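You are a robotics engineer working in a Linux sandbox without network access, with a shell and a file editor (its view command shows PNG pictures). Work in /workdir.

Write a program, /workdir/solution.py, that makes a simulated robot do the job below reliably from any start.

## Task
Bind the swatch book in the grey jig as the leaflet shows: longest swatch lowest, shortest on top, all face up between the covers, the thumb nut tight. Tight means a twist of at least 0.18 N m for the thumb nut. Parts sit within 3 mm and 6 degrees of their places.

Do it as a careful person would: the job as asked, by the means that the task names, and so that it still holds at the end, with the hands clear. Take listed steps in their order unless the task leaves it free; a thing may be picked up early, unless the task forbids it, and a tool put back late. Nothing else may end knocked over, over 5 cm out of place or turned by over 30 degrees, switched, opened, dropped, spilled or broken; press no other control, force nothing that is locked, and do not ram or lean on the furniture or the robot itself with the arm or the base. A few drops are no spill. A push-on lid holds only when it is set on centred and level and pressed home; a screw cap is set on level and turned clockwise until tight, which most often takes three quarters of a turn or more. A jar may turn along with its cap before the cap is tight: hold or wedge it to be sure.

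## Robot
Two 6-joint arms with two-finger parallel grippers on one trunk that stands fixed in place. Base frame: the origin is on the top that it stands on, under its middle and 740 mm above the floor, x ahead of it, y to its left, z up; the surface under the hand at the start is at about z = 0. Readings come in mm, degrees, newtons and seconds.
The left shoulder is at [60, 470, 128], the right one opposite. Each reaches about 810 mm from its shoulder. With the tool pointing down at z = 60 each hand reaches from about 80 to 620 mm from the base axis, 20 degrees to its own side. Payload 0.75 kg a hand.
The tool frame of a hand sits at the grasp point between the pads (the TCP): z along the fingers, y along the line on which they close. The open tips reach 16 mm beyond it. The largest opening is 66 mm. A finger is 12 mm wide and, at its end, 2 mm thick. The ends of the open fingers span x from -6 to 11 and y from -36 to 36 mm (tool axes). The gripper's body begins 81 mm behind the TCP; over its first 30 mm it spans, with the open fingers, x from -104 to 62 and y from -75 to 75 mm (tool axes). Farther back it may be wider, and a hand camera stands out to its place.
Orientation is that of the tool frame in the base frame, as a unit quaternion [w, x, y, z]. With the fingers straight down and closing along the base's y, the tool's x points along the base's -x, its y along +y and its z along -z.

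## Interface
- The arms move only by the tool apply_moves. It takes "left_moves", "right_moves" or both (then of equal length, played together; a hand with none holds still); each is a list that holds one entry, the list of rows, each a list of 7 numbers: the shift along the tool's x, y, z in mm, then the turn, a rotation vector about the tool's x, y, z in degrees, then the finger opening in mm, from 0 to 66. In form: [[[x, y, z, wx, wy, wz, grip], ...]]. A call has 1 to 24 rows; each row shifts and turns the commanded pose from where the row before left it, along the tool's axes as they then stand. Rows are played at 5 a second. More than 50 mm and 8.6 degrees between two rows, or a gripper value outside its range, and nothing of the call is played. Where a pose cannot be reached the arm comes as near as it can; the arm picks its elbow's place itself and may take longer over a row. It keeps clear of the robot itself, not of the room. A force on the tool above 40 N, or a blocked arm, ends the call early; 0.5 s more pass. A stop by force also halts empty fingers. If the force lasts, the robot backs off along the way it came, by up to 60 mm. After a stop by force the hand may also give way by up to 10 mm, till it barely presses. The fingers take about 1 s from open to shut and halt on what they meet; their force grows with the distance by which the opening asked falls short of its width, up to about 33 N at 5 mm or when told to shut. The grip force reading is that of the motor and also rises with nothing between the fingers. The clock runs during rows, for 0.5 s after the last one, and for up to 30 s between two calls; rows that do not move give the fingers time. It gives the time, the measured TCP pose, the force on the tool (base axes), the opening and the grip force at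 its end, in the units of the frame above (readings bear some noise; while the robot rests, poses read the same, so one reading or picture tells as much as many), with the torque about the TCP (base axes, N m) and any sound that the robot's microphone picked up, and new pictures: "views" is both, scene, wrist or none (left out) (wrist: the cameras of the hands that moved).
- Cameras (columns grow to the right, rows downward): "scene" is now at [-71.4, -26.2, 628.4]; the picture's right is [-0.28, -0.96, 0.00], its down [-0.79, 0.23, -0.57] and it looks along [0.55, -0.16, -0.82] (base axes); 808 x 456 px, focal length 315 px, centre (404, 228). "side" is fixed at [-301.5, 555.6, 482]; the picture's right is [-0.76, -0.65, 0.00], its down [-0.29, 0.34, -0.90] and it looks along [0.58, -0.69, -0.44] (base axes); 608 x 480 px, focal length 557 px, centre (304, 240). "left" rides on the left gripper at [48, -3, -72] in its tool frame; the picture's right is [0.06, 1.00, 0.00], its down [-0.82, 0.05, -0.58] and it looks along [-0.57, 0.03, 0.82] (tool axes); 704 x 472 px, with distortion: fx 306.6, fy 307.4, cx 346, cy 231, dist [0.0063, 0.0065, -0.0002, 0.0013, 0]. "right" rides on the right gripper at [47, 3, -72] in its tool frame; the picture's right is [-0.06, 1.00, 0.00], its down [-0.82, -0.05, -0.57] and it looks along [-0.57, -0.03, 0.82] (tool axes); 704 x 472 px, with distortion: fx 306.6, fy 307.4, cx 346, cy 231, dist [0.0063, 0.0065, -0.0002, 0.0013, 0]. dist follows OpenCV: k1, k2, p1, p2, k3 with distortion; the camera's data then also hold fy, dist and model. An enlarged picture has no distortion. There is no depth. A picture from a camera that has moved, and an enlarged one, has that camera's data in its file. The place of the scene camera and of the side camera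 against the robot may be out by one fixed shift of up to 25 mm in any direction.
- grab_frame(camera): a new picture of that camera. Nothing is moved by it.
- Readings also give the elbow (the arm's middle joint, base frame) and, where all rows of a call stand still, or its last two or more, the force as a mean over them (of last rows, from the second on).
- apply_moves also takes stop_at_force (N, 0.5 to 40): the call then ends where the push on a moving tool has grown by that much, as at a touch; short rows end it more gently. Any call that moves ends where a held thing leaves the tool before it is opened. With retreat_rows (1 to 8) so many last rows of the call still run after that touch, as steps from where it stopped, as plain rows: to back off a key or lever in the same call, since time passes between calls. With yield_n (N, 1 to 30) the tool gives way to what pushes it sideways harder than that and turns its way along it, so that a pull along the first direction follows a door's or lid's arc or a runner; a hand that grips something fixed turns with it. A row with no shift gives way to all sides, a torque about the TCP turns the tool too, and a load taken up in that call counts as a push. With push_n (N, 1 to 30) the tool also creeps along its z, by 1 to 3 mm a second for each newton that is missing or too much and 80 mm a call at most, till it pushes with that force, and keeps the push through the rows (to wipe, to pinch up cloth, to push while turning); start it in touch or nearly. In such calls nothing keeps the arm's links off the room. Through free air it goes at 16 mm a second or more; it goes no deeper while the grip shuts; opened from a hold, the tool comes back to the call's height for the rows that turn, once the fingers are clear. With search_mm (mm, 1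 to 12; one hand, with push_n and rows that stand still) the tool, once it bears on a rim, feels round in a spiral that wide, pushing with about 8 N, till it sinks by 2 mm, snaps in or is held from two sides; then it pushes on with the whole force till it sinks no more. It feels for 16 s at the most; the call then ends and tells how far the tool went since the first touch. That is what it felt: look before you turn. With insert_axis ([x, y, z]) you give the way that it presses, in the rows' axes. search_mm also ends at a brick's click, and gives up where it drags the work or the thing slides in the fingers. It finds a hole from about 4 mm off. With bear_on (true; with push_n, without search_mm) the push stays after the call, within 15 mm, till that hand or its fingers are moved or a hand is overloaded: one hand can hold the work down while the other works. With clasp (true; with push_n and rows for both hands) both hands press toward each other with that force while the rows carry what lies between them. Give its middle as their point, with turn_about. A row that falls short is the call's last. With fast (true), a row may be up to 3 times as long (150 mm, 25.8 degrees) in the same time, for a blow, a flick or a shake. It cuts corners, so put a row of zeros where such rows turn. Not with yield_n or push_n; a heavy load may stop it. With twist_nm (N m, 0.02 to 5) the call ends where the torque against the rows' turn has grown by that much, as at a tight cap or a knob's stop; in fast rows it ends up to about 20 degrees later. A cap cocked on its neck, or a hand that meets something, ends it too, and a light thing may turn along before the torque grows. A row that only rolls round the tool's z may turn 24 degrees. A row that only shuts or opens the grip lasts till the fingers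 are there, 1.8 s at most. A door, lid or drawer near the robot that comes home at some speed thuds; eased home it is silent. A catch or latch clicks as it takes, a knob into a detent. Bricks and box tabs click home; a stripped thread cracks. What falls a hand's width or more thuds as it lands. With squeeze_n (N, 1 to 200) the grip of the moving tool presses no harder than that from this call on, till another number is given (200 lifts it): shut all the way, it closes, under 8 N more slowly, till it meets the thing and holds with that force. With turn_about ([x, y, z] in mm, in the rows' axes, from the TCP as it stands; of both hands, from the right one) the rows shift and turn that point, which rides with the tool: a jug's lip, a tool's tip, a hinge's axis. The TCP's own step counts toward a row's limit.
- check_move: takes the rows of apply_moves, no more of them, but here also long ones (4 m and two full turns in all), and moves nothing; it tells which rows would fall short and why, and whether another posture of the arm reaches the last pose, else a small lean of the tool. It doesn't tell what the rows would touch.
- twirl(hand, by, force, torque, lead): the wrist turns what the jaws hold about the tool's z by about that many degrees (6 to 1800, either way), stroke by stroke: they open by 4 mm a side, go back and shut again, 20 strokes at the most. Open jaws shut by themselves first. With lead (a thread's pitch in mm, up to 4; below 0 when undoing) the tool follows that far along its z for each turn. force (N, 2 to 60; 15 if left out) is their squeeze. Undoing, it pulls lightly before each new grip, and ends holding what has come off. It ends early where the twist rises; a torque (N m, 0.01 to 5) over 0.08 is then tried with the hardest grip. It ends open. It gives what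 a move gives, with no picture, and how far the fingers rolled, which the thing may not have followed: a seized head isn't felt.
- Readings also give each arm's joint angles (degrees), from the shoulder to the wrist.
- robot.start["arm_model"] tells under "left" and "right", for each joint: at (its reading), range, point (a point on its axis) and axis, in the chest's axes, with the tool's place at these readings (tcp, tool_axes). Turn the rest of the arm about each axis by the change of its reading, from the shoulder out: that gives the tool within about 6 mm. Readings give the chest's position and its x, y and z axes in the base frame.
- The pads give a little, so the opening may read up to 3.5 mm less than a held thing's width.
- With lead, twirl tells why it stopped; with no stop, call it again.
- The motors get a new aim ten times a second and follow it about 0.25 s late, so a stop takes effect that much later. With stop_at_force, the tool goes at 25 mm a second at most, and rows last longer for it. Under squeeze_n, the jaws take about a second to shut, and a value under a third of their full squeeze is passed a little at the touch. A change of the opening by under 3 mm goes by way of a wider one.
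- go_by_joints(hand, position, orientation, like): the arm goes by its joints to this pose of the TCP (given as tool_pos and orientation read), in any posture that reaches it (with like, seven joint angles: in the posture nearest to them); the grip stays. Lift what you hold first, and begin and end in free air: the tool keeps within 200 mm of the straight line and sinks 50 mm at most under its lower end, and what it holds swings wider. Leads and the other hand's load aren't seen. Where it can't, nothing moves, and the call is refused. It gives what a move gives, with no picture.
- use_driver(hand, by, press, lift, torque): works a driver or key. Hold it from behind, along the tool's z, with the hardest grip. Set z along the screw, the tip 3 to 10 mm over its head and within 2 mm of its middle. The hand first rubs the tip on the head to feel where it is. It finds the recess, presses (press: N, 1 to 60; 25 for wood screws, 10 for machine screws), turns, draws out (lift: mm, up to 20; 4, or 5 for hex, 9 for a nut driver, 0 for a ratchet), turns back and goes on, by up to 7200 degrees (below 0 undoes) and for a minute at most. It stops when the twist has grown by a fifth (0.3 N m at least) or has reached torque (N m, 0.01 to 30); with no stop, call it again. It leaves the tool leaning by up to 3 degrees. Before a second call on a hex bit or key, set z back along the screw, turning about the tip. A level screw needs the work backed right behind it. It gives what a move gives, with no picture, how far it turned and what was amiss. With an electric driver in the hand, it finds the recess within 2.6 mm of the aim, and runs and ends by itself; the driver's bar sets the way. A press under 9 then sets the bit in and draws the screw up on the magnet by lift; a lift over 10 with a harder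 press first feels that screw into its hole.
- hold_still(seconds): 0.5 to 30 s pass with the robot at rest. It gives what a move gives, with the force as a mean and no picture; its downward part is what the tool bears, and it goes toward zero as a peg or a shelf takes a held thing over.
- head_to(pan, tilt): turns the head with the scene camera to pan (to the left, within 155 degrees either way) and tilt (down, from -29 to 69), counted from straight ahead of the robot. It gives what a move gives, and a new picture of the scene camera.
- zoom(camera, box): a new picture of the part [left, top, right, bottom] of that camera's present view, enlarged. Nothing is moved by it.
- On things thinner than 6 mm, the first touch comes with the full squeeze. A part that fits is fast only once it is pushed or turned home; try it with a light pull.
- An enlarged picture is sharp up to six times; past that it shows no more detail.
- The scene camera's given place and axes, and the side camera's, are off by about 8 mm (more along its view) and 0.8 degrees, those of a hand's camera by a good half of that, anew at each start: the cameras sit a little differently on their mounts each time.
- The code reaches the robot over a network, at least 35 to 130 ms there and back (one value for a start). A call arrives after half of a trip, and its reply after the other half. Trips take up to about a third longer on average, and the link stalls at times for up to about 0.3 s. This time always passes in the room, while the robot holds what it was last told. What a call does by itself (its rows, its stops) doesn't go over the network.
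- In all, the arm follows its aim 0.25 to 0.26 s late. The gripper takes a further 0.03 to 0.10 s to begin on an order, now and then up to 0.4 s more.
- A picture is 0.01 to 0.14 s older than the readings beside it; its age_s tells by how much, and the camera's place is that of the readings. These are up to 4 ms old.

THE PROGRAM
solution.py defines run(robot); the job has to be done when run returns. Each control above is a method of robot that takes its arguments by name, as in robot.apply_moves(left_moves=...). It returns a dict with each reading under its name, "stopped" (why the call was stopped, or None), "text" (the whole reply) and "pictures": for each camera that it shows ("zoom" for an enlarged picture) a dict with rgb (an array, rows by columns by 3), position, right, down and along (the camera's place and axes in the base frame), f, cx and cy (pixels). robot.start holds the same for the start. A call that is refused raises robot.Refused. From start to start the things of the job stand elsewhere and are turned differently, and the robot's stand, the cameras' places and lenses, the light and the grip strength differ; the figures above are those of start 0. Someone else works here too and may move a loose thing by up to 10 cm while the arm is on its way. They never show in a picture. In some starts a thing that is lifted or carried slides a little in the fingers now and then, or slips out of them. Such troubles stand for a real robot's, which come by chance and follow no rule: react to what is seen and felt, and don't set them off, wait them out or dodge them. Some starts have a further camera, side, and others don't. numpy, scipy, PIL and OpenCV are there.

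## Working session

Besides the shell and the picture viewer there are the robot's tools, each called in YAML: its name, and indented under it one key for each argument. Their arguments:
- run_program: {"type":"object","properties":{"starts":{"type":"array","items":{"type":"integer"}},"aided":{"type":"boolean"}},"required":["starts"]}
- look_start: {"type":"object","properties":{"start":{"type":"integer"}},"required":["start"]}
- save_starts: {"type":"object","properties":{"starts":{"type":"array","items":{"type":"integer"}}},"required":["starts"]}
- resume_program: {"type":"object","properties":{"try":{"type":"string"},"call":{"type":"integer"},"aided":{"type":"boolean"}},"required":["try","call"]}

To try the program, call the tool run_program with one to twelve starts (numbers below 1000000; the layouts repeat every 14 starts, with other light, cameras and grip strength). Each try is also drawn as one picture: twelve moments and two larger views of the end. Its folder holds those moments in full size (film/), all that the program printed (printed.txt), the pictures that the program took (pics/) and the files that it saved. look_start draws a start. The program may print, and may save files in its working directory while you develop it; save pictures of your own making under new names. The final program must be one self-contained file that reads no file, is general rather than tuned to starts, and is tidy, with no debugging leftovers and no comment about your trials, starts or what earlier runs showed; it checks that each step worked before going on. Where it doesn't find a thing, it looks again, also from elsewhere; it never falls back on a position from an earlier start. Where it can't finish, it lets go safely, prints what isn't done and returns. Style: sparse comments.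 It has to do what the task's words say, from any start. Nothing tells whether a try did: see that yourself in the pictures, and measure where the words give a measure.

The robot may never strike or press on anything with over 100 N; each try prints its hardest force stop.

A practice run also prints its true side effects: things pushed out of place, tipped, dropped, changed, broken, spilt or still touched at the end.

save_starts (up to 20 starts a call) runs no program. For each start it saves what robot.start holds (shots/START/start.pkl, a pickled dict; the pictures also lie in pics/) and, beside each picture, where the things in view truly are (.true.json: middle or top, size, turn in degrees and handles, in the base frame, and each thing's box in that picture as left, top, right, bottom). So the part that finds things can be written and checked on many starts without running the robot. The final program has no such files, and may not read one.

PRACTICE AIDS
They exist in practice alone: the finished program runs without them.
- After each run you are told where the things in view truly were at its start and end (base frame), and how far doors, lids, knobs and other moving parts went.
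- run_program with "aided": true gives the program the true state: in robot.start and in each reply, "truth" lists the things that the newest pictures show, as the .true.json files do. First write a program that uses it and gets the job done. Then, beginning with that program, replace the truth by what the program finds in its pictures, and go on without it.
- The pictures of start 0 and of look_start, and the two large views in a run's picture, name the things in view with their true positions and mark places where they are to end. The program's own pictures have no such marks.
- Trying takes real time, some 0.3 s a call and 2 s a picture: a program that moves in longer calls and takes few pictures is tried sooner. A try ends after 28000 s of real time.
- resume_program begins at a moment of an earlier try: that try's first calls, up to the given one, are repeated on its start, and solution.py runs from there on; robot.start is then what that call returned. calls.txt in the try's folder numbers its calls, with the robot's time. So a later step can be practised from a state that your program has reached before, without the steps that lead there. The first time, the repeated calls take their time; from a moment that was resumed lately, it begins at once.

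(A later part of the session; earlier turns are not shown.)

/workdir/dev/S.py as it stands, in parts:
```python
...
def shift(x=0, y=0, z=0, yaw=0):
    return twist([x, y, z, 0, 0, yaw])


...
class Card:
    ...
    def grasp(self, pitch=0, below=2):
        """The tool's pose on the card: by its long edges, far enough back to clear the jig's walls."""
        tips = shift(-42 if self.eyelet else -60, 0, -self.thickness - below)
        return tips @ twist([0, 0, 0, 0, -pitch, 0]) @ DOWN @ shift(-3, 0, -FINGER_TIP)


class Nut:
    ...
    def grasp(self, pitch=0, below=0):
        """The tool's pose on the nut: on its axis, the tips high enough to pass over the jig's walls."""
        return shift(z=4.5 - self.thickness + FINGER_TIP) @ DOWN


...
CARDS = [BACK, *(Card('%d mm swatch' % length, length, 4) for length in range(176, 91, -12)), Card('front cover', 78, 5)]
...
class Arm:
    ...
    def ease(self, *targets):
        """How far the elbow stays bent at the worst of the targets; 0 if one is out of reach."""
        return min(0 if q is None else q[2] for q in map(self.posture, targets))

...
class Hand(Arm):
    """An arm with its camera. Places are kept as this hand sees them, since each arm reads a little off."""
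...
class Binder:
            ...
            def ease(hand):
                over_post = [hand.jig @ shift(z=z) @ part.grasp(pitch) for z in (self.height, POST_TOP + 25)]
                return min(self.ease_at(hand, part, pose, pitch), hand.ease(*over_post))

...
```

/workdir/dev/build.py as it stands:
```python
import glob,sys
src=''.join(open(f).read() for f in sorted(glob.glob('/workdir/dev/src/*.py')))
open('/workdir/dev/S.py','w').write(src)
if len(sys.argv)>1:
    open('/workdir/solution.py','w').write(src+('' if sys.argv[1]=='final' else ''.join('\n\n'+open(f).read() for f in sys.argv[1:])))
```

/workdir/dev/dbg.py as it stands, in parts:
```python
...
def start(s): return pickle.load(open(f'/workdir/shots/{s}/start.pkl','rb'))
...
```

```bash
cd /workdir; cat dev/src/g_job.py; cat dev/h.py; cat dev/e5.py dev/t17.py dev/t16.py dev/dbg.py dev/v.py
```

```text
class Binder:
    STAND_OFF, CRUISE = 40, 105

    def __init__(self, robot):
        self.robot = robot
        self.hands = [Hand(robot, 'left'), Hand(robot, 'right')]
        self.jig = self.plan = self.cards = None
        self.camera_lift = 0
        self.post = np.zeros(2)
        self.height = RAIL_TOP
        self.acquainted = set()

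    def survey(self, forward=0):
        for hand in self.hands:
            hand.park(forward)
        scene = Shot(self.robot.head_to(pan=0, tilt=52)['pictures']['scene'])
        shots = []
        for xs in ((40, 370), (300, 660)):
            for ys in ((-640, 30), (-30, 640)):
                uv = scene.pixels(np.eye(4), block(xs, ys, [Plan.LEVEL]))
                box = np.r_[np.maximum(uv.min(0), 0), np.minimum(uv.max(0), scene.rgb.shape[1::-1])]
                shots.append(Shot(self.robot.zoom(camera='scene', box=[int(v) for v in box])['pictures']['zoom']))
        if self.jig is None:
            fit = Plan(shots).find_jig()
            if fit is None:
                raise Trouble('the jig is not to be seen')
            self.jig, self.camera_lift = shift(*fit.pose[:2, 3], 0, yaw_of(fit.pose)), -fit.pose[2, 3]
        for shot in shots:
            shot.pose[2, 3] += self.camera_lift
        self.plan = Plan(shots)
        self.cards = self.plan.find_cards()

    def prepare(self):
        for hand in self.hands:
            hand.calibrate()
        self.survey()
        for hand in self.hands:
            self.call_on(hand)
            hand.jig = self.jig
            hand.travel(hand.within_reach(self.jig @ shift(-120, 0, 130) @ DOWN))
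            hand.see_jig(hand.shot(), [20, 20, 10, 2.5, 2.5, 3])
            hand.offset = shift(*(hand.jig[:3, 3] - self.jig[:3, 3]))

    def call_on(self, hand):
        for other in self.hands:
            if other is not hand:
                other.park()

    def whereabouts(self, part):
        if part is BACK:
            return self.plan.find_back_cover()
        if part is NUT:
            return self.plan.find_nuts()
        likely = sorted(self.cards, key=lambda card: abs(card[0] - part.length))
        return [pose for length, pose in likely[:3]
                if abs(length - part.length) < 18 and norm(pose[:2, 3] - self.jig[:2, 3]) > 45]

    def facing(self, hand, part, pose):
        """The nut is round: the hand takes it so that its body points away from the back of the table."""
        if part is not NUT:
            return pose
        return shift(*pose[:3, 3], hand.side * np.interp(pose[0, 3], [250, 420], [-60, 70]))

    def ease_at(self, hand, part, pose, pitch=0):
        tool = self.facing(hand, part, hand.offset @ pose) @ part.grasp(pitch)
        return hand.ease(tool, shift(z=80) @ tool)

    def way_for(self, part, pose):
        """The hand and pitch to take a part with, and whether that hand reaches the jig with it too."""
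        for pitch in (0, 10, 20):
            def ease(hand):
                over_post = [hand.jig @ shift(z=z) @ part.grasp(pitch) for z in (self.height, POST_TOP + 25)]
                return min(self.ease_at(hand, part, pose, pitch), hand.ease(*over_post))

            hand = max(self.hands, key=ease)
            if ease(hand) > 28:
                return hand, pitch, True
        return max(self.hands, key=lambda hand: self.ease_at(hand, part, pose)), 0, False

    def stand_off(self, hand, part, pitch):
        return hand.jig @ shift(-self.STAND_OFF, 0, POST_TOP + 4 + part.thickness) @ part.grasp(pitch)

    def fetch(self, part, guess):
        """Picks a part up. Returns the hand, and its pitch if it can go on to the jig."""
        hand, pitch, direct = self.way_for(part, guess)
        self.call_on(hand)
        if direct and (hand, pitch) not in self.acquainted:
            hand.lean = hand.jig_lean
            hand.travel(self.stand_off(hand, CARDS[1], pitch), within=3)
            hand.see_jig(hand.shot(), [5, 5, 5, 1, 1, 1])
            self.acquainted.add((hand, pitch))
        guess = self.facing(hand, part, hand.offset @ guess)
        hand.travel(hand.within_reach(levelled(guess) @ part.lookout))
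        fit = hand.see(part, guess, [18, 18, 1 if part is NUT else 10, 2.5, 2.5, 4] * part.freedom)
        if part is not NUT and not part.is_whole_in(fit):
            raise Trouble('this is not the %s' % part.name)
        pose = hand.level_on(fit.pose) if part is not NUT and tilt_of(fit.pose) < 4 else fit.pose
        hand.seize(part, pose, pitch)
        hand.rise(self.CRUISE)
        return hand, pitch if direct else None

    def set_aside(self, hand):
        """Lays the held part on the bare table where the hand nearer the jig can take it. Returns that place."""
        part = hand.part
        binder = max(self.hands, key=lambda other: other.side * self.jig[1, 3])
        for spot in self.plan.bare_spots(part)[:600]:
            if min(self.ease_at(other, part, spot) for other in (hand, binder)) > 30:
                break
        else:
            raise Trouble('there is no room to lay the %s down' % part.name)
        hand.see_held([2, 2, 2, 2, 3, 1.5])
        tool = self.facing(hand, part, hand.offset @ spot) @ inv(hand.held)
        hand.travel(shift(z=60) @ tool)
        hand.goto(shift(z=12) @ tool, within=3)
        hand.move(shift(z=0 if part is NUT else 2) @ tool, step=10)
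        hand.let_go()
        hand.rise(self.CRUISE)
        return spot

    def carrying(self, hand, x, y, bottom):
        """The tool's pose that holds the part level with its underside at this height."""
        return hand.jig @ shift(x, y, bottom + hand.part.thickness) @ inv(hand.held)

    def line_up(self, hand, x, y, bottom):
        """Holds the part level at this place, measuring it anew after each correction. Returns the last picture."""
        hand.lean = hand.jig_lean
        if hand.miss(self.carrying(hand, x, y, bottom)) > 60:
            hand.travel(self.carrying(hand, x, y, max(bottom, POST_TOP + 16)))
        for _ in range(4):
            hand.goto(self.carrying(hand, x, y, bottom), within=2)
            shot = hand.see_held([3, 1, 2, 2, 3, 1])
            if hand.miss(self.carrying(hand, x, y, bottom)) < 3:
                break
        return shot

    def sight(self, hand):
        """Holds the part just short of the post and measures the two in one picture."""
        shot = self.line_up(hand, self.post[0] - self.STAND_OFF, self.post[1], POST_TOP + 4)
        shot.hide(hand.pose @ hand.held, hand.part.solid)
        fit = Fit(shot, hand.jig, jig_shape, [1.5, 1.5, 1, 0.3, 0.3, 0.3])
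        if fit.support() > 0.6:
            hand.jig = fit.pose
        self.see_post(hand, shot)

    def see_post(self, hand, shot):
        fit = locate(shot, hand.jig @ shift(*self.post, POST_TOP), tip_shape, [1.5, 1.5, 0, 0, 0, 0],
                     gaps=(1.5, 1, 0.7, 0.5), count=300)
        if fit.support() > 0.6:
            self.post = (inv(hand.jig) @ fit.pose)[:2, 3]

    def carried(self, hand):
        """Where the middle of the underside of the held part's hole is, in the jig's frame."""
        return act(inv(hand.jig) @ hand.pose @ hand.held, [0, 0, -hand.part.thickness])

    def hover(self, hand, place, bottom):
        """Comes down to a height in short steps, which keeps the joints' friction the same, until it is on the mark."""
        for _ in range(4):
            for above in (8, 4, 0):
                hand.sink(self.carrying(hand, *place, bottom + above))
            if norm(self.carried(hand)[:2] - place) < 0.8:
                return
            hand.move(self.carrying(hand, *place, bottom + 12), learn=False)
        hand.goto(self.carrying(hand, *place, bottom), within=0.9, step=8)

    def thread(self, hand):
        """Brings the held part's hole down over the post's tip."""
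        for _ in range(5):
            self.sight(hand)
            hand.move(self.carrying(hand, *self.post, POST_TOP + 16))
            hand.see_held([1, 0.5, 1, 0.7, 1.5, 0.7])
            self.hover(hand, self.post, POST_TOP + 3)
            all(hand.sink(self.carrying(hand, *self.post, POST_TOP - depth)) for depth in (2, 7))
            hand.see_held([1, 0.5, 2.5, 1, 4, 1])
            if self.carried(hand)[2] < POST_TOP - 2.5:
                return
            hand.goto(self.carrying(hand, *self.post, POST_TOP + 10), within=3)
        raise Trouble('the %s does not go onto the post' % hand.part.name)

    def lower(self, hand):
        """Takes the held card down between the walls, easing it back from the end wall, and lets go."""
        floor = self.height + (0.5 if hand.part is BACK else 2.5)
        for _ in range(14):
            goal = max(self.carried(hand)[2] - 9, floor)
            if not hand.sink(self.carrying(hand, -0.7, 0, goal)) or goal == floor:
                hand.see_held([1, 0.5, 2.5, 1, 4, 1])
                if self.carried(hand)[2] < floor + 1.5:
                    break
                if self.carried(hand)[2] > goal + 4:
                    hand.move(self.carrying(hand, -2, 0, self.carried(hand)[2] + 3), step=8, learn=False)
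        hand.let_go()

    def inspect(self, hand, card, pitch):
        """The pose in the jig of the card that was put in last."""
        hand.rise(self.CRUISE - 10)
        hand.goto(self.stand_off(hand, card, pitch), within=2)
        shot = hand.shot()
        hand.see_jig(shot, [2, 2, 2, 0.5, 0.5, 0.5])
        fit = hand.see(card, hand.jig @ shift(*self.post, self.height + card.thickness), [1.5, 1.5, 3, 1, 2, 1.5], shot)
        self.see_post(hand, shot)
        return inv(hand.jig) @ fit.pose

    def lay(self, hand, pitch):
        card = hand.part
        if card is BACK:
            self.line_up(hand, -10, 0, POST_TOP + 30)
            self.hover(hand, [-0.7, 0], POST_TOP - 5)
        else:
            self.thread(hand)
        for _ in range(4):
            self.lower(hand)
            pose = self.inspect(hand, card, pitch)
            astray = max(norm(act(pose, [x, 0, 0])[:2] - [x, 0]) for x in (0, card.middle[0, 3]))
            if astray < 2.2 and abs(pose[2, 3] - card.thickness - self.height) < 2 and tilt_of(pose) < 2:
                self.height += card.thickness + 0.17
                return
            hand.seize(card, hand.jig @ pose, pitch)
        raise Trouble('the %s does not lie square' % card.name)

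    def screw(self, hand):
        self.sight(hand)
        hand.move(self.carrying(hand, *self.post, POST_TOP + 16))
        hand.see_held([1, 0.5, 1, 0.7, 1.5, 0.7])
        self.hover(hand, self.post, POST_TOP + 3)
        all(hand.sink(self.carrying(hand, *self.post, POST_TOP - depth)) for depth in (2, 7))
        hand.see_held([1, 0.5, 2.5, 1, 4, 1])
        hand.take(self.robot.twirl(hand=hand.name, by=720, force=20, lead=1.5))
        hand.aim, hand.grip = hand.q + hand.sag, 40
        hand.see(NUT, hand.pose @ hand.held, [2, 2, 3, 1, 1, 0])
        hand.rise(130)

    def add(self, part):
        places = self.whereabouts(part)
        for _ in range(8):
            try:
                if not places:
                    self.survey()
                    places = self.whereabouts(part)
                if places:
                    hand, pitch = self.fetch(part, places.pop(0))
                    if pitch is None:
                        places = [self.set_aside(hand)]
                    elif part is NUT:
                        return self.screw(hand)
                    else:
                        return self.lay(hand, pitch)
            except Trouble as trouble:
                print('Trying again:', trouble)
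                if any(hand.part for hand in self.hands):
                    raise
        raise Trouble('the %s could not be put in' % part.name)


def run(robot):
    binder = Binder(robot)
    binder.prepare()
    for part in CARDS + [NUT]:
        binder.add(part)
import pickle, sys, time, traceback
np.set_printoptions(precision=1, suppress=True, linewidth=200)
LOG, SHOTS, FITS, JOINTS, STATES = [], [], [], [], {}
def log(*a): LOG.append(' '.join(str(x) for x in a))
def caller():
    f, names = sys._getframe(2), []
    while f and len(names) < 2:
        if f.f_code.co_name not in ('locate', 'locate_part', 'sink', 'see', '<listcomp>', 'wrapped', '<genexpr>'): names.append(f.f_code.co_name)
        f = f.f_back
    return '/'.join(names[::-1])
_fit = Fit.__init__
BINDER = []
def fit_init(self, shot, guess, shape, spread, start=None):
    _fit(self, shot, guess, shape, spread, start)
    if not hasattr(shot, 'index'):
        shot.index = len(SHOTS)
        SHOTS.append(cv2.imencode('.png', shot.rgb.clip(0, 255).astype(np.uint8), [cv2.IMWRITE_PNG_COMPRESSION, 1])[1])
    what = getattr(getattr(shape, '__self__', None), 'name', shape.__name__)
    meta = dict(pose=shot.pose.copy(), f=shot.f, centre=shot.centre, dist=shot.dist, clear=np.packbits(shot.clear), size=shot.clear.shape)
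    FITS.append((caller(), what, shot.index, meta, guess, spread, self.pose))
    if 'find_' not in caller(): log('  #%d' % (len(FITS) - 1), caller(), what, untwist(self.pose), 'd', untwist(inv(guess) @ self.pose), 'sup', [round(float(self.support(p)), 2) for p in np.unique(self.outline.parts)])
Fit.__init__ = fit_init
CALLS = [0]
class Counting:
    def __init__(self, robot): self._r = robot
    def __getattr__(self, name):
        v = getattr(self._r, name)
        if not callable(v) or name == 'Refused': return v
        def wrapped(**k):
            CALLS[0] += 1
            r = v(**k)
            if r.get('stopped'): log('  STOPPED', name, r['stopped'])
            if name not in ('apply_moves', 'grab_frame', 'zoom', 'head_to'): log('  ', name, k, r['text'][:600].replace('\n', ' | '))
            elif 'sound' in r['text'] or 'heard' in r['text']: log('  SOUND', [l for l in r['text'].split('\n') if 'sound' in l or 'heard' in l])
            return r
        return wrapped
_move = Arm.move
def move(self, *targets, **k):
    q0, aim0, sag0 = self.q.copy(), self.aim.copy(), self.sag.copy()
    ok = _move(self, *targets, **k)
    JOINTS.append((self.name, caller(), self.part is not None, q0, aim0, sag0, self.joints_for(targets[-1], margin=-9), self.aim.copy(), self.q.copy(), self.reply['t'], self.reply[self.name + '_wrist_force']))
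    if k.get('step', 35) < 20 or not ok:
        extra = ''
        if self.part is not None: extra = 'part %s' % untwist(inv(self.jig) @ self.pose @ self.held)
        log('    mv', caller(), 'miss', (self.pose[:3, 3] - targets[-1][:3, 3]), 'F', self.reply[self.name + '_wrist_force'], 'w', self.width, extra)
    return ok
Arm.move = move
def traced(cls, name):
    inner = getattr(cls, name)
    def wrapped(self, *a, **k):
        log('%s %s call %d t %.0f' % (name, [getattr(x, 'name', '') for x in (self, *a) if hasattr(x, 'name')], CALLS[0], max(h.reply['t'] for h in BINDER[0].hands)))
        if name in ('add', 'screw', 'finish'):
            STATES[CALLS[0]] = pickle.dumps(({n: v for n, v in vars(self).items() if n not in ('robot', 'hands', 'plan', 'acquainted')},
                                             [{n: getattr(v, 'name', v) if n == 'part' else v for n, v in vars(h).items() if n not in ('robot', 'reply')} for h in self.hands]))
        try: r = inner(self, *a, **k)
        except Trouble as t:
            log('TROUBLE in', name, t); raise
        if name == 'inspect': log('   IN JIG', untwist(r), 'want z', self.height + a[1].thickness, 'post', self.post)
        if name == 'way_for': log('   way', r[0].name, r[1:])
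        return r
    setattr(cls, name, wrapped)
for n in ('survey', 'add', 'way_for', 'set_aside', 'sight', 'lower', 'inspect', 'screw', 'recover', 'finish'):
    if hasattr(Binder, n): traced(Binder, n)
traced(Hand, 'seize')
_init = Binder.__init__
def init(self, robot): _init(self, robot); BINDER[:] = [self]
Binder.__init__ = init
_run = run
def run(robot):
    t0 = time.time()
    try: (globals().get('experiment') or _run)(Counting(robot))
    except Exception:
        log(traceback.format_exc()); print(traceback.format_exc()[-200:])
    finally:
        log('END real %.0f calls %d' % (time.time() - t0, CALLS[0]))
        open('log.txt', 'w').write('\n'.join(LOG)); pickle.dump((SHOTS, FITS), open('rec.pkl', 'wb')); pickle.dump((JOINTS, STATES), open('more.pkl', 'wb'))

def restore(robot, blob):
    mine, hands = pickle.loads(blob)
    b = Binder.__new__(Binder); vars(b).update(mine); b.robot, b.plan, b.hands = robot, None, []
    for v in hands:
        h = Hand.__new__(Hand); vars(h).update(v); h.robot = robot; h.reply = {'t': 0}
        h.part = {p.name: p for p in CARDS + [NUT]}.get(h.part); b.hands.append(h)
    b.acquainted = set(); BINDER[:] = [b]
    return b
import pickle
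def run(robot):
    out=[]
    h=Hand(robot,'left'); h.park()
    def rec(tag):
        r=h.reply; out.append((tag,r['t'],np.array(r['left_joint angles'])[Arm.JOINTS],h.q.copy(),h.read.copy(),r['left_wrist_force'],r['left_moment']))
    for name,pitch in (('far',10),('far',25)):
        T=shift(368,-43,170)@CARDS[1].grasp(pitch)
        h.travel(T); rec('start %s %d'%(name,pitch))
        down=h.read[:3,:3].T@[0,0,-1]; out_=h.read[:3,:3].T@unit(np.array([265.,-513,0])); side=h.read[:3,:3].T@unit(np.array([513.,265,0]))
        def step(v,tag,n,still=1):
            for i in range(n):
                h.play([[*v,0,0,0,66]]+[[0]*6+[66]]*still); rec(tag)
        step(-down*10,'up10',1); step(down*2,'down2',16); step(down*0,'wait',3,8); step(-down*2,'up2',12)
        step(side*1,'side1',8); step(-side*1,'side-1',8)
        step(-out_*1,'in1',6); step(out_*1,'out1',6)
        h.aim=h.q+h.sag
    pickle.dump(out,open('out.pkl','wb'))
from dbg import *
o=pickle.load(open(rundir('015')+'/out.pkl','rb'))
np.set_printoptions(suppress=True,linewidth=220,formatter={'float':lambda v:f'{v:5.1f}'})
u=unit(np.array([265.,-513,0])); B=np.array([u,[-u[1],u[0],0],[0,0,1]])
for tag,t,qr,q,T,F,M in o[:62]:
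    if tag.startswith('start'): q0,T0=qr,T; print(tag,qr)
    print(f'{tag[:6]:6s}',(qr-q0)[[0,1,2,4]],'pos',B@(T[:3,3]-T0[:3,3]),'F',B@F,'M',f'{(B@M)[1]:.2f}')
from dbg import *
J,_=pickle.load(open(rundir(sys.argv[1])+'/more.pkl','rb'))
np.set_printoptions(precision=2,suppress=True,linewidth=220,formatter={'float':lambda v:f'{v:5.2f}'})
rows=[j for j in J if j[0]=='left']
a,b=int(sys.argv[2]),int(sys.argv[3])
print(len(rows))
for n,tag,held,q0,aim0,sag,qw,aim,q,t,F in rows[a:b]:
    print(f'{tag[-12:]:12s} q',q[[1,2]].round(0),'want',(qw-q0)[[0,1,2,4]].clip(-9,9),'daim',(aim-aim0)[[0,1,2,4]].clip(-9,9),'got',(q-q0)[[0,1,2,4]].clip(-9,9),'lag',(aim-q)[[0,1,2,4]])
import sys,pickle,json,glob,os,time; sys.path.insert(0,'/workdir/dev')
from S import *
np.set_printoptions(precision=2,suppress=True,linewidth=200)
def tool_of(r,n):
    w,x,y,z=r[n+'_orientation']; return frame(Rotation.from_quat([x,y,z,w]).as_matrix(),r[n+'_tool_pos'])
def overlay(fits,sc=1,crop=None,label=''):
    fits=fits if isinstance(fits,(list,tuple)) else [fits]
    sh=fits[0].shot; im=sh.rgb.copy(); im[sh.clear==0]=im[sh.clear==0]*.7+[0,0,50]
    im=cv2.resize(im.clip(0,255).astype(np.uint8),None,fx=sc,fy=sc,interpolation=cv2.INTER_CUBIC)
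    for f in fits:
        for u,h in zip(sh.pixels(f.pose,f.outline.points),f.hits):
            if np.abs(u).max()<4000: cv2.circle(im,tuple(int(round(((x+.5)*sc-.5)*16)) for x in u),16,(0,255,0) if h else (255,0,0),-1,cv2.LINE_AA,4)
    if crop: im=im[int(crop[1]*sc):int(crop[3]*sc),int(crop[0]*sc):int(crop[2]*sc)].copy()
    cv2.putText(im,label,(4,16),0,.55,(255,0,255),2)
    return im
def sheet(ims,cols,out='/workdir/pics/m.png',width=1560):
    h=max(i.shape[0] for i in ims); w=max(i.shape[1] for i in ims); rows=-(-len(ims)//cols)
    W=np.zeros((rows*h,cols*w,3),np.uint8)
    for k,i in enumerate(ims): W[k//cols*h:k//cols*h+i.shape[0],k%cols*w:k%cols*w+i.shape[1]]=i
    if W.shape[1]>width: W=cv2.resize(W,None,fx=width/W.shape[1],fy=width/W.shape[1],interpolation=cv2.INTER_AREA)
    cv2.imwrite(out,W[...,::-1])
def starts(): return sorted(map(int,os.listdir('/workdir/shots')))
def start(s): return pickle.load(open(f'/workdir/shots/{s}/start.pkl','rb'))
def truth(s):
    T={}
    for f in glob.glob(f'/workdir/shots/{s}/pics/*.true.json'):
        j=json.load(open(f)); j=j if isinstance(j,list) else j.get('things',j)
        for t in j: T.setdefault(t['name'],t)
    return T
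def recs(run):
    out=[]
    for tag,rgb,v,poses in pickle.load(open(f'/workdir/runs/{run}/rec.pkl','rb')):
        sh=Shot.__new__(Shot); vars(sh).update(v); sh.foreign=None; sh.rgb=rgb.astype(np.float32); out.append((tag,sh,poses))
    return out
def raw(sh,label='',crop=None,sc=1):
    im=sh.rgb.astype(np.uint8)
    if crop: im=im[crop[1]:crop[3],crop[0]:crop[2]]
    im=cv2.resize(im,None,fx=sc,fy=sc,interpolation=cv2.INTER_CUBIC).copy(); cv2.putText(im,label,(4,16),0,.55,(255,0,255),2); return im

def rundir(run): return sorted(glob.glob(f'/workdir/runs/{run}*'))[0] if not os.path.isdir(f'/workdir/runs/{run}') else f'/workdir/runs/{run}'
class Rec:
    def __init__(self,run): self.shots,self.fits=pickle.load(open(rundir(run)+'/rec.pkl','rb'))
    def shot(self,i):
        tag,what,k,m,guess,spread,pose=self.fits[i]
        sh=Shot.__new__(Shot); sh.rgb=cv2.imdecode(self.shots[k],1).astype(np.float32); vars(sh).update(m); sh.foreign=None; sh.clear=np.unpackbits(m['clear'])[:m['size'][0]*m['size'][1]].reshape(m['size']); return sh
    def shape(self,i):
        w=self.fits[i][1]
        return {p.name:p.shape for p in CARDS+[NUT]}.get(w) or globals().get(w) or finger_shape(66)
    def show(self,i,sc=1,crop=None):
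        tag,what,k,m,guess,spread,pose=self.fits[i]
        f=Fit(self.shot(i),pose,self.shape(i),[0]*6); return overlay(f,sc,crop,f'{i} {tag} {what}')
from dbg import *
r=Rec(sys.argv[1]); ims=[r.show(int(i)) for i in sys.argv[2:]]; sheet(ims,2 if len(ims)<=4 else 3)
```

View /workdir/start0/pics/000_scene.png

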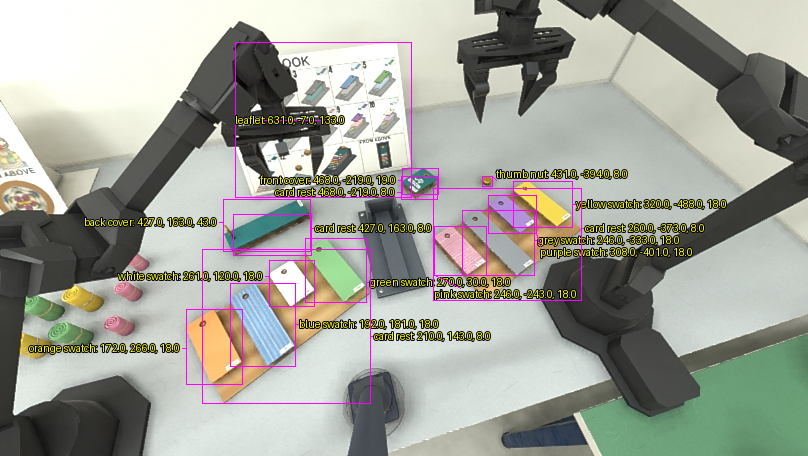

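```bash
cd /workdir; sed -i 's/T=shift(368,-43,170)@CARDS\[1\].grasp(pitch)/T=shift(360,-43,105)@CARDS[1].grasp(pitch)/' dev/e5.py; cat > /tmp/c.py <<'E'
import sys; sys.path.insert(0,'/workdir/dev')
from dbg import *
class R: pass
r=R(); r.start=start(4)
h=Hand(r,'left')
for p in (10,20,25,30,40):
    print(p,[ (z,round(float(h.ease(shift(360,-43,z)@CARDS[1].grasp(p))))) for z in (20,60,105,140)])
E
python3 /tmp/c.py; python3 dev/build.py dev/e5.py
```

```text
10 [(20, 52), (60, 47), (105, 38), (140, 26)]
20 [(20, 59), (60, 55), (105, 49), (140, 41)]
25 [(20, 62), (60, 59), (105, 53), (140, 47)]
30 [(20, 65), (60, 62), (105, 57), (140, 51)]
40 [(20, 69), (60, 67), (105, 63), (140, 58)]
```

run_program:
  starts: [4]
  aided: true

```text
start 4: the program ran to its end; ended at 142 s after 124 calls; force stops 0; side effects: none; picture: runs/016_start4/film.png
truly, at the start (base frame, mm): back cover middle [409.0, 121.0, 43.0], turned 4.0 degrees; grey swatch middle [244.0, -279.0, 18.0], turned -93.0 degrees; blue swatch middle [206.0, 235.0, 18.0], turned -67.0 degrees; green swatch middle [276.0, 80.0, 18.0], turned -67.0 degrees; yellow swatch middle [255.0, -450.0, 18.0], turned -93.0 degrees; orange swatch middle [190.0, 320.0, 18.0], turned -67.0 degrees; pink swatch middle [278.0, -195.0, 18.0], turned -93.0 degrees; purple swatch middle [276.0, -365.0, 18.0], turned -93.0 degrees; white swatch middle [271.0, 170.0, 18.0], turned -67.0 degrees; front cover middle [453.0, -240.0, 19.0], turned -170.0 degrees; thumb nut middle [468.0, -334.0, 8.0], turned -98.0 degrees; card rest middle [409.0, 121.0, 8.0], turned 4.0 degrees; card rest middle [242.0, -321.0, 8.0], turned -93.0 degrees; card rest middle [222.0, 196.0, 8.0], turned -67.0 degrees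; card rest middle [453.0, -240.0, 8.0], turned -170.0 degrees; leaflet middle [640.0, 11.0, 133.0], turned -89.0 degrees
truly, at the end (base frame, mm): back cover middle [409.0, 121.0, 43.0], turned 4.0 degrees; grey swatch middle [244.0, -279.0, 18.0], turned -93.0 degrees; blue swatch middle [206.0, 235.0, 18.0], turned -67.0 degrees; green swatch middle [276.0, 80.0, 18.0], turned -67.0 degrees; yellow swatch middle [255.0, -450.0, 18.0], turned -93.0 degrees; orange swatch middle [190.0, 320.0, 18.0], turned -67.0 degrees; pink swatch middle [278.0, -195.0, 18.0], turned -93.0 degrees; purple swatch middle [276.0, -365.0, 18.0], turned -93.0 degrees; white swatch middle [271.0, 170.0, 18.0], turned -67.0 degrees; front cover middle [453.0, -240.0, 19.0], turned -170.0 degrees; thumb nut middle [468.0, -334.0, 8.0], turned -98.0 degrees; card rest middle [409.0, 121.0, 8.0], turned 4.0 degrees; card rest middle [453.0, -240.0, 8.0], turned -170.0 degrees; card rest middle [242.0, -321.0, 8.0], turned -93.0 degrees; card rest middle [222.0, 196.0, 8.0], turned -67.0 degrees; leaflet middle [640.0, 11.0, 133.0], turned -89.0 degrees
```

```bash
cd /workdir/dev; sed -i "s/'015'/'016'/" t17.py; python3 t17.py
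```

```text
start far 10 [ 66.7  47.4  37.9  -9.3  90.7  66.1]
start  [  0.0   0.0   0.0   0.0] pos [  0.0   0.0   0.0] F [  7.9  -0.4  -0.5] M -0.03
up10   [  0.0   0.1  -2.2   2.3] pos [ -1.5  -0.0  11.0] F [ -5.0  -0.0  -2.4] M -0.07
down2  [  0.0   0.0  -2.2   2.1] pos [ -0.9   0.0  11.3] F [  3.8  -0.4   0.3] M 0.06
down2  [  0.0   0.0  -1.8   1.6] pos [ -0.1   0.0   9.6] F [ 10.3  -0.8   1.0] M 0.12
down2  [  0.0   0.0  -0.9   0.9] pos [ -0.4   0.2   5.3] F [ 13.3  -1.2   1.4] M 0.05
down2  [  0.0  -0.1  -0.5   0.5] pos [ -0.2   0.2   3.2] F [ 13.0  -0.8   1.4] M 0.07
down2  [  0.0  -0.1  -0.2   0.1] pos [  0.3   0.2   2.4] F [ 11.8  -1.4   2.0] M 0.07
down2  [  0.0  -0.1   0.6  -0.4] pos [ -0.1   0.4  -1.6] F [ 13.8  -1.2   0.9] M 0.09
down2  [  0.0  -0.2   0.9  -0.8] pos [  0.2   0.4  -2.7] F [ 11.4  -1.0   2.2] M 0.09
down2  [  0.0  -0.5   2.1  -1.6] pos [ -0.6   0.5  -6.2] F [ 13.6  -1.3   1.3] M 0.11
down2  [  0.0  -0.5   2.5  -1.9] pos [ -1.0   0.5  -7.9] F [ 12.3  -0.8   1.4] M 0.10
down2  [  0.0  -0.5   2.9  -2.3] pos [ -0.8   0.5  -9.8] F [ 12.9  -1.7   1.2] M 0.04
down2  [  0.0  -0.6   3.0  -2.5] pos [ -0.0   0.6  -9.8] F [ 10.9  -0.8   1.2] M 0.07
down2  [ -0.1  -0.6   3.6  -3.1] pos [ -0.5   0.6 -12.8] F [  5.3  -0.9  -0.7] M -0.06
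down2  [ -0.1  -0.6   4.3  -3.5] pos [ -0.8   0.8 -16.0] F [ 13.5  -0.8   1.8] M 0.08
down2  [ -0.1  -0.7   4.5  -3.8] pos [ -0.5   0.8 -16.7] F [ 12.5  -0.9   1.4] M 0.05
down2  [ -0.1  -0.7   4.7  -4.1] pos [ -0.3   1.1 -17.2] F [ 10.8  -0.9   1.6] M 0.08
down2  [ -0.1  -0.7   5.4  -4.7] pos [ -0.7   0.7 -21.1] F [ 12.1  -1.2   1.2] M 0.09
wait   [ -0.1  -0.8   5.5  -4.7] pos [ -0.8   0.7 -20.9] F [  9.1  -0.1   1.1] M 0.07
wait   [ -0.1  -0.9   5.6  -4.7] pos [ -0.8   0.8 -20.6] F [  9.1  -0.2   0.3] M 0.06
wait   [ -0.1  -0.9   5.6  -4.7] pos [ -1.1   1.0 -20.4] F [  7.7   0.1   1.2] M 0.04
up2    [ -0.1  -0.9   5.6  -4.4] pos [ -1.9   1.1 -20.3] F [  2.2  -0.3  -1.0] M -0.07
up2    [ -0.1  -0.9   5.6  -4.2] pos [ -2.9   1.3 -19.8] F [  0.4  -0.1  -1.7] M -0.02
up2    [ -0.1  -1.0   5.3  -3.8] pos [ -3.4   1.1 -18.5] F [ -1.9   0.1  -2.0] M -0.05
up2    [ -0.1  -1.0   4.9  -3.4] pos [ -3.4   1.3 -16.3] F [ -2.7  -0.9  -3.0] M -0.09
up2    [ -0.1  -1.0   4.6  -3.1] pos [ -3.5   1.0 -14.2] F [ -2.3   0.5  -3.5] M -0.06
up2    [ -0.1  -1.0   4.2  -2.6] pos [ -3.4   1.2 -11.7] F [ -2.9   0.5  -2.6] M -0.10
up2    [ -0.1  -1.0   3.8  -2.3] pos [ -3.3   1.3 -10.0] F [ -2.7   0.3  -3.4] M -0.07
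up2    [ -0.1  -1.0   3.0  -1.7] pos [ -2.9   1.3  -5.9] F [ -2.9  -0.2  -2.5] M -0.04
up2    [ -0.1  -1.0   2.6  -1.4] pos [ -2.8   1.3  -3.3] F [ -1.7   0.1  -2.9] M -0.06
up2    [ -0.1  -1.0   2.1  -0.9] pos [ -2.8   1.3  -0.7] F [ -5.3  -0.4  -1.9] M -0.08
up2    [ -0.1  -1.0   1.6  -0.4] pos [ -3.3   1.5   1.8] F [ -4.6   0.2  -3.4] M -0.08
up2    [ -0.1  -1.0   0.7   0.2] pos [ -2.3   1.2   6.6] F [ -7.2   0.1  -2.7] M -0.08
side1  [ -0.1  -1.0   0.7   0.1] pos [ -1.9   1.2   6.8] F [  3.1  -0.5  -0.2] M 0.06
side1  [ -0.1  -1.0   0.6   0.1] pos [ -1.9   1.2   6.9] F [ -5.2  -0.6  -1.9] M -0.10
side1  [ -0.2  -1.0   0.6   0.1] pos [ -1.7   2.4   7.2] F [  1.2  -0.5  -0.2] M 0.05
side1  [ -0.3  -1.0   0.6   0.1] pos [ -1.7   3.6   7.1] F [  1.5  -1.6   0.0] M 0.05
side1  [ -0.5  -1.0   0.5   0.1] pos [ -1.6   4.8   7.5] F [ -0.9  -0.4  -1.1] M -0.03
side1  [ -0.6  -1.0   0.5   0.1] pos [ -1.5   5.8   7.6] F [ -0.9  -0.1  -0.8] M -0.03
side1  [ -0.6  -1.0   0.5   0.1] pos [ -1.4   5.9   7.7] F [ -1.1  -0.4  -2.1] M -0.04
side1  [ -0.7  -1.0   0.5   0.1] pos [ -1.4   7.4   7.8] F [  0.3   0.5  -0.5] M -0.04
side-1 [ -0.7  -1.0   0.5   0.0] pos [ -1.4   7.5   7.9] F [  3.7  -0.8  -1.0] M 0.01
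side-1 [ -0.7  -1.1   0.6  -0.2] pos [ -1.1   7.5   7.5] F [  9.0  -0.2   1.8] M 0.08
side-1 [ -0.7  -1.1   0.6  -0.2] pos [ -1.2   7.6   7.5] F [  5.5   0.3   1.6] M -0.00
side-1 [ -0.7  -1.1   0.7   0.0] pos [ -1.7   7.6   7.6] F [ -0.5   0.5  -1.0] M -0.03
side-1 [ -0.7  -1.1   0.7   0.1] pos [ -2.0   7.2   7.8] F [ -1.8   0.2  -0.7] M -0.00
side-1 [ -0.7  -1.1   0.6   0.1] pos [ -2.0   7.2   7.9] F [ -1.9   0.4  -0.6] M -0.01
side-1 [ -0.7  -1.1   0.6   0.2] pos [ -2.3   6.8   8.1] F [ -6.7   0.8  -1.4] M -0.05
side-1 [ -0.5  -1.1   0.5   0.2] pos [ -2.0   4.7   8.7] F [ -4.1   0.5  -2.0] M -0.03
in1    [ -0.5  -1.1   0.5   0.2] pos [ -1.9   4.7   8.8] F [  2.1   0.7   0.2] M 0.08
in1    [ -0.5  -1.2   0.8  -0.1] pos [ -1.7   4.6   7.8] F [ 10.5  -0.2   1.1] M 0.10
in1    [ -0.5  -1.2   1.8  -0.6] pos [ -2.7   4.8   2.7] F [ 12.8  -0.7   1.4] M 0.06
in1    [ -0.4  -1.6   2.5  -1.0] pos [ -4.1   4.7   2.2] F [ 12.2  -0.9   1.4] M 0.07
in1    [ -0.4  -1.8   3.1  -1.2] pos [ -4.8   4.6   2.1] F [ 13.0  -1.0   2.0] M 0.11
in1    [ -0.4  -2.7   4.6  -1.9] pos [ -7.0   4.7   1.8] F [ 12.7  -0.7   1.4] M 0.10
out1   [ -0.4  -2.7   4.6  -1.8] pos [ -7.1   4.7   2.0] F [  3.1   1.0  -0.3] M -0.07
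out1   [ -0.4  -2.7   4.2  -1.5] pos [ -7.1   4.7   4.0] F [ -5.3   0.6  -2.9] M -0.07
out1   [ -0.4  -2.7   3.5  -1.1] pos [ -6.0   4.5   8.1] F [ -7.8   1.4  -2.2] M -0.07
out1   [ -0.4  -2.7   2.6  -0.7] pos [ -5.0   4.4  12.2] F [-10.4   0.5  -2.9] M -0.02
out1   [ -0.4  -2.2   1.5  -0.2] pos [ -3.5   4.2  13.7] F [-11.3   0.6  -3.1] M -0.09
out1   [ -0.4  -1.9   1.0   0.1] pos [ -2.9   4.1  13.6] F [-10.5   0.5  -2.4] M -0.08
start far 25 [ 71.8  41.3  53.2 -23.9  78.5  74.8]
start  [  0.0   0.0   0.0   0.0] pos [  0.0   0.0   0.0] F [ 10.7  -1.6   1.5] M 0.09
```

```bash
cd /workdir; grep -h "sight" runs/013_start3/log.txt | grep -v "mv " | grep -E "jig_shape|tip_shape" | cut -c1-170 | head -24; echo; grep -hE "jig_shape|tip_shape" runs/014_start4/log.txt | cut -c1-170 | head -40; grep -n "screw" runs/013_start3/log.txt | head -3 | cut -c1-200
```

```text
  #26 thread/sight jig_shape [377.8  -8.9   1.8   0.   -0.   -1. ] d [-0.1 -0.1  0.   0.  -0.  -0. ] sup [0.0, 1.0]
  #27 sight/see_post tip_shape [377.2  -9.7  76.8   0.   -0.   -1. ] d [-0.2 -0.1 -0.  -0.  -0.   0. ] sup [0.95]
  #31 thread/sight jig_shape [377.7  -8.7   1.9   0.   -0.   -1. ] d [-0.1  0.2  0.1 -0.  -0.   0. ] sup [1.0, 1.0]
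  #32 sight/see_post tip_shape [378.   -8.2  76.9   0.   -0.   -1. ] d [ 0.8  1.3  0.   0.  -0.  -0. ] sup [0.96]
  #44 thread/sight jig_shape [375.    2.2  -1.5   0.   -0.    0.5] d [-0.  -0.4  0.2  0.  -0.  -0. ] sup [0.0, 1.0]
  #45 sight/see_post tip_shape [374.4   2.4  73.5   0.   -0.    0.5] d [-0.1  0.1 -0.  -0.   0.  -0. ] sup [0.85]
  #58 thread/sight jig_shape [375.1   1.9  -1.6  -0.    0.    0.5] d [-0.1 -0.1 -0.2 -0.   0.  -0. ] sup [1.0, 1.0]
  #59 sight/see_post tip_shape [375.3   1.7  73.4  -0.    0.    0.5] d [-0.1 -0.1 -0.  -0.  -0.  -0. ] sup [1.0]
  #70 thread/sight jig_shape [377.8  -8.6   1.7  -0.    0.   -1. ] d [-0.2  0.2 -0.2 -0.   0.  -0. ] sup [1.0, 1.0]
  #71 sight/see_post tip_shape [378.1  -8.8  76.7  -0.    0.   -1. ] d [ 0.   0.1  0.  -0.   0.   0. ] sup [1.0]
  #82 thread/sight jig_shape [375.2   2.2  -1.4  -0.    0.    0.5] d [ 0.1 -0.1  0.3 -0.   0.  -0. ] sup [1.0, 1.0]
  #83 sight/see_post tip_shape [375.5   2.   73.6  -0.    0.    0.5] d [-0.  -0.1 -0.  -0.   0.  -0. ] sup [0.95]
  #95 thread/sight jig_shape [377.9  -8.9   1.7  -0.    0.   -1. ] d [-0.1  0.1  0.1 -0.   0.  -0. ] sup [1.0, 1.0]
  #96 sight/see_post tip_shape [378.3  -8.8  76.7  -0.    0.   -1. ] d [ 0.1 -0.1 -0.  -0.   0.  -0. ] sup [0.86]
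  #109 thread/sight jig_shape [377.8  -9.3   1.4  -0.   -0.   -1.1] d [-0.1 -0.6 -0.5 -0.  -0.  -0.1] sup [1.0, 1.0]
  #110 sight/see_post tip_shape [377.5 -10.   76.4  -0.   -0.   -1.1] d [-0.1  0.1  0.  -0.   0.  -0. ] sup [0.93]
  #121 thread/sight jig_shape [375.2   2.5  -1.7   0.    0.    0.5] d [ 0.1  0.2 -0.1  0.   0.  -0. ] sup [1.0, 1.0]
  #122 sight/see_post tip_shape [375.3   1.5  73.3   0.    0.    0.5] d [ 0.1  0.  -0.  -0.  -0.  -0. ] sup [0.87]
  #135 thread/sight jig_shape [377.8  -8.9   2.   -0.    0.   -1. ] d [ 0.2  0.   0.1 -0.   0.  -0. ] sup [1.0, 1.0]
  #136 sight/see_post tip_shape [377.9  -8.8  77.   -0.    0.   -1. ] d [ 0.1 -0.1 -0.   0.  -0.  -0. ] sup [0.89]
  #169 thread/sight jig_shape [377.8  -7.8   1.8   0.    0.   -0.8] d [-0.   1.  -0.1  0.   0.   0.2] sup [1.0, 1.0]
  #170 sight/see_post tip_shape [377.9  -8.4  76.8   0.    0.   -0.8] d [-0.4 -0.3 -0.  -0.   0.   0. ] sup [0.95]
  #174 thread/sight jig_shape [377.5  -8.    1.5  -0.    0.1  -0.8] d [-0.3 -0.2 -0.4 -0.   0.   0. ] sup [1.0, 1.0]
  #175 sight/see_post tip_shape [377.8  -8.8  76.5  -0.    0.1  -0.8] d [ 0.1 -0.1 -0.  -0.   0.  -0. ] sup [0.91]

  #8 prepare/see_jig jig_shape [369.5 -33.3  -8.5   1.7   4.8  -0.4] d [ 0.9 21.1 -8.5  1.7  4.8 -0.4] sup [1.0, 1.0]
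  #9 prepare/see_jig jig_shape [374.4 -43.2   3.2   2.   -1.2  -1.9] d [ 5.8 11.2  3.2  2.  -1.2 -2. ] sup [1.0, 1.0]
  #12 fetch/see_jig jig_shape [379.5 -35.5  -0.8  -0.3   0.2   0.6] d [-1.2  1.9 -2.3 -0.3  0.2  1. ] sup [1.0, 1.0]
  #18 inspect/see_jig jig_shape [380.3 -33.8  -0.3   0.1  -0.1   0.8] d [ 0.5  1.1  0.2  0.1 -0.1  0.2] sup [1.0, 0.98]
  #20 inspect/see_post tip_shape [380.7 -34.9  74.5  -0.   -0.    0.8] d [ 0.5 -0.9  0.  -0.  -0.   0. ] sup [0.94]
  #21 fetch/see_jig jig_shape [372.2 -46.3   0.7  -0.   -0.   -1.9] d [ 0.3  1.1  0.4 -0.  -0.  -0. ] sup [1.0, 1.0]
  #26 thread/sight jig_shape [372.1 -46.4   0.7   0.    0.   -1.9] d [ 0.  -0.1  0.1  0.   0.  -0. ] sup [0.0, 1.0]
  #27 sight/see_post tip_shape [371.9 -47.3  75.7   0.    0.   -1.9] d [-0.7 -0.  -0.  -0.   0.   0. ] sup [0.92]
  #31 inspect/see_jig jig_shape [372.2 -46.1   0.6  -0.    0.   -1.9] d [ 0.   0.2 -0.2 -0.   0.   0. ] sup [1.0, 1.0]
  #33 inspect/see_post tip_shape [372.2 -45.6  75.6  -0.    0.   -1.9] d [ 0.2  1.5 -0.  -0.  -0.   0. ] sup [0.98]
  #34 fetch/see_jig jig_shape [381.3 -31.3  -3.4   0.3  -0.3   1.6] d [ 1.2  2.7 -2.9  0.3 -0.3  0.8] sup [1.0, 1.0]
  #39 thread/sight jig_shape [380.9 -31.8  -3.8   0.   -0.    1.6] d [-0.  0. -0.  0. -0. -0.] sup [0.0, 0.2]
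  #40 sight/see_post tip_shape [381.7 -30.7  71.2   0.   -0.    1.6] d [ 0.8  0.5  0.   0.  -0.   0. ] sup [0.89]
  #54 inspect/see_jig jig_shape [380.9 -31.5  -3.7   0.   -0.    1.6] d [ 0.   0.3  0.1  0.  -0.   0.1] sup [1.0, 1.0]
  #56 inspect/see_post tip_shape [382.3 -31.6  71.3   0.   -0.    1.6] d [ 0.5 -1.2  0.   0.  -0.  -0. ] sup [0.89]
  #60 inspect/see_jig jig_shape [380.9 -30.5  -3.8   0.3  -0.    1.7] d [ 0.   1.1 -0.1  0.3 -0.   0. ] sup [1.0, 0.96]
  #62 inspect/see_post tip_shape [381.2 -30.2  71.1   0.    0.    1.7] d [-1.   0.9 -0.   0.   0.  -0. ] sup [0.93]
  #67 thread/sight jig_shape [381.7 -30.8  -2.4   0.1   0.1   1.5] d [ 0.9  0.2  1.5  0.1  0.1 -0.2] sup [0.73, 0.76]
  #68 sight/see_post tip_shape [382.3 -29.   72.6   0.1   0.1   1.5] d [ 0.1  1.1  0.   0.   0.  -0. ] sup [0.5]
  #72 thread/sight jig_shape [381.6 -31.2  -1.8   0.1   0.1   1.4] d [-0.1 -0.4  0.7  0.   0.1 -0.2] sup [1.0, 0.83]
  #73 sight/see_post tip_shape [382.7 -29.5  73.2   0.1   0.1   1.4] d [ 0.5  1.   0.   0.   0.  -0. ] sup [0.53]
  #77 thread/sight jig_shape [381.7 -31.4  -1.7   0.1   0.1   1.4] d [ 0.1 -0.2  0.1 -0.   0.   0. ] sup [0.0, 0.81]
  #78 sight/see_post tip_shape [382.6 -29.5  73.3   0.1   0.1   1.4] d [ 0.4  1.2  0.   0.   0.  -0. ] sup [0.46]
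  #82 thread/sight jig_shape [381.7 -31.4  -1.6   0.1   0.1   1.4] d [ 0.  -0.   0.1 -0.  -0.   0. ] sup [0.52, 0.78]
  #83 sight/see_post tip_shape [383.2 -29.4  73.4   0.1   0.1   1.4] d [ 1.   1.2  0.   0.  -0.  -0. ] sup [0.44]
  #87 thread/sight jig_shape [381.9 -31.8  -1.6   0.    0.1   1.4] d [ 0.2 -0.4 -0.  -0.   0.  -0. ] sup [0.35, 0.79]
  #88 sight/see_post tip_shape [383.3 -29.7  73.4   0.1   0.1   1.4] d [ 1.1  0.9  0.   0.  -0.  -0. ] sup [0.38]
413:screw ['right'] call 457 t 667
434:    mv screw/thread miss [-0.7 -0.8  4.5] F [-1.1, -2.2, -2.7] w 24.6 part [-0.6 -1.5 92.4 -0.1  0.1  0. ]
447:    mv screw/thread miss [-0.2 -0.3  0.1] F [6.1, 9.8, -0.3] w 24.5 part [-0.1 -1.  88.1  0.1 -0.1 -0. ]
```

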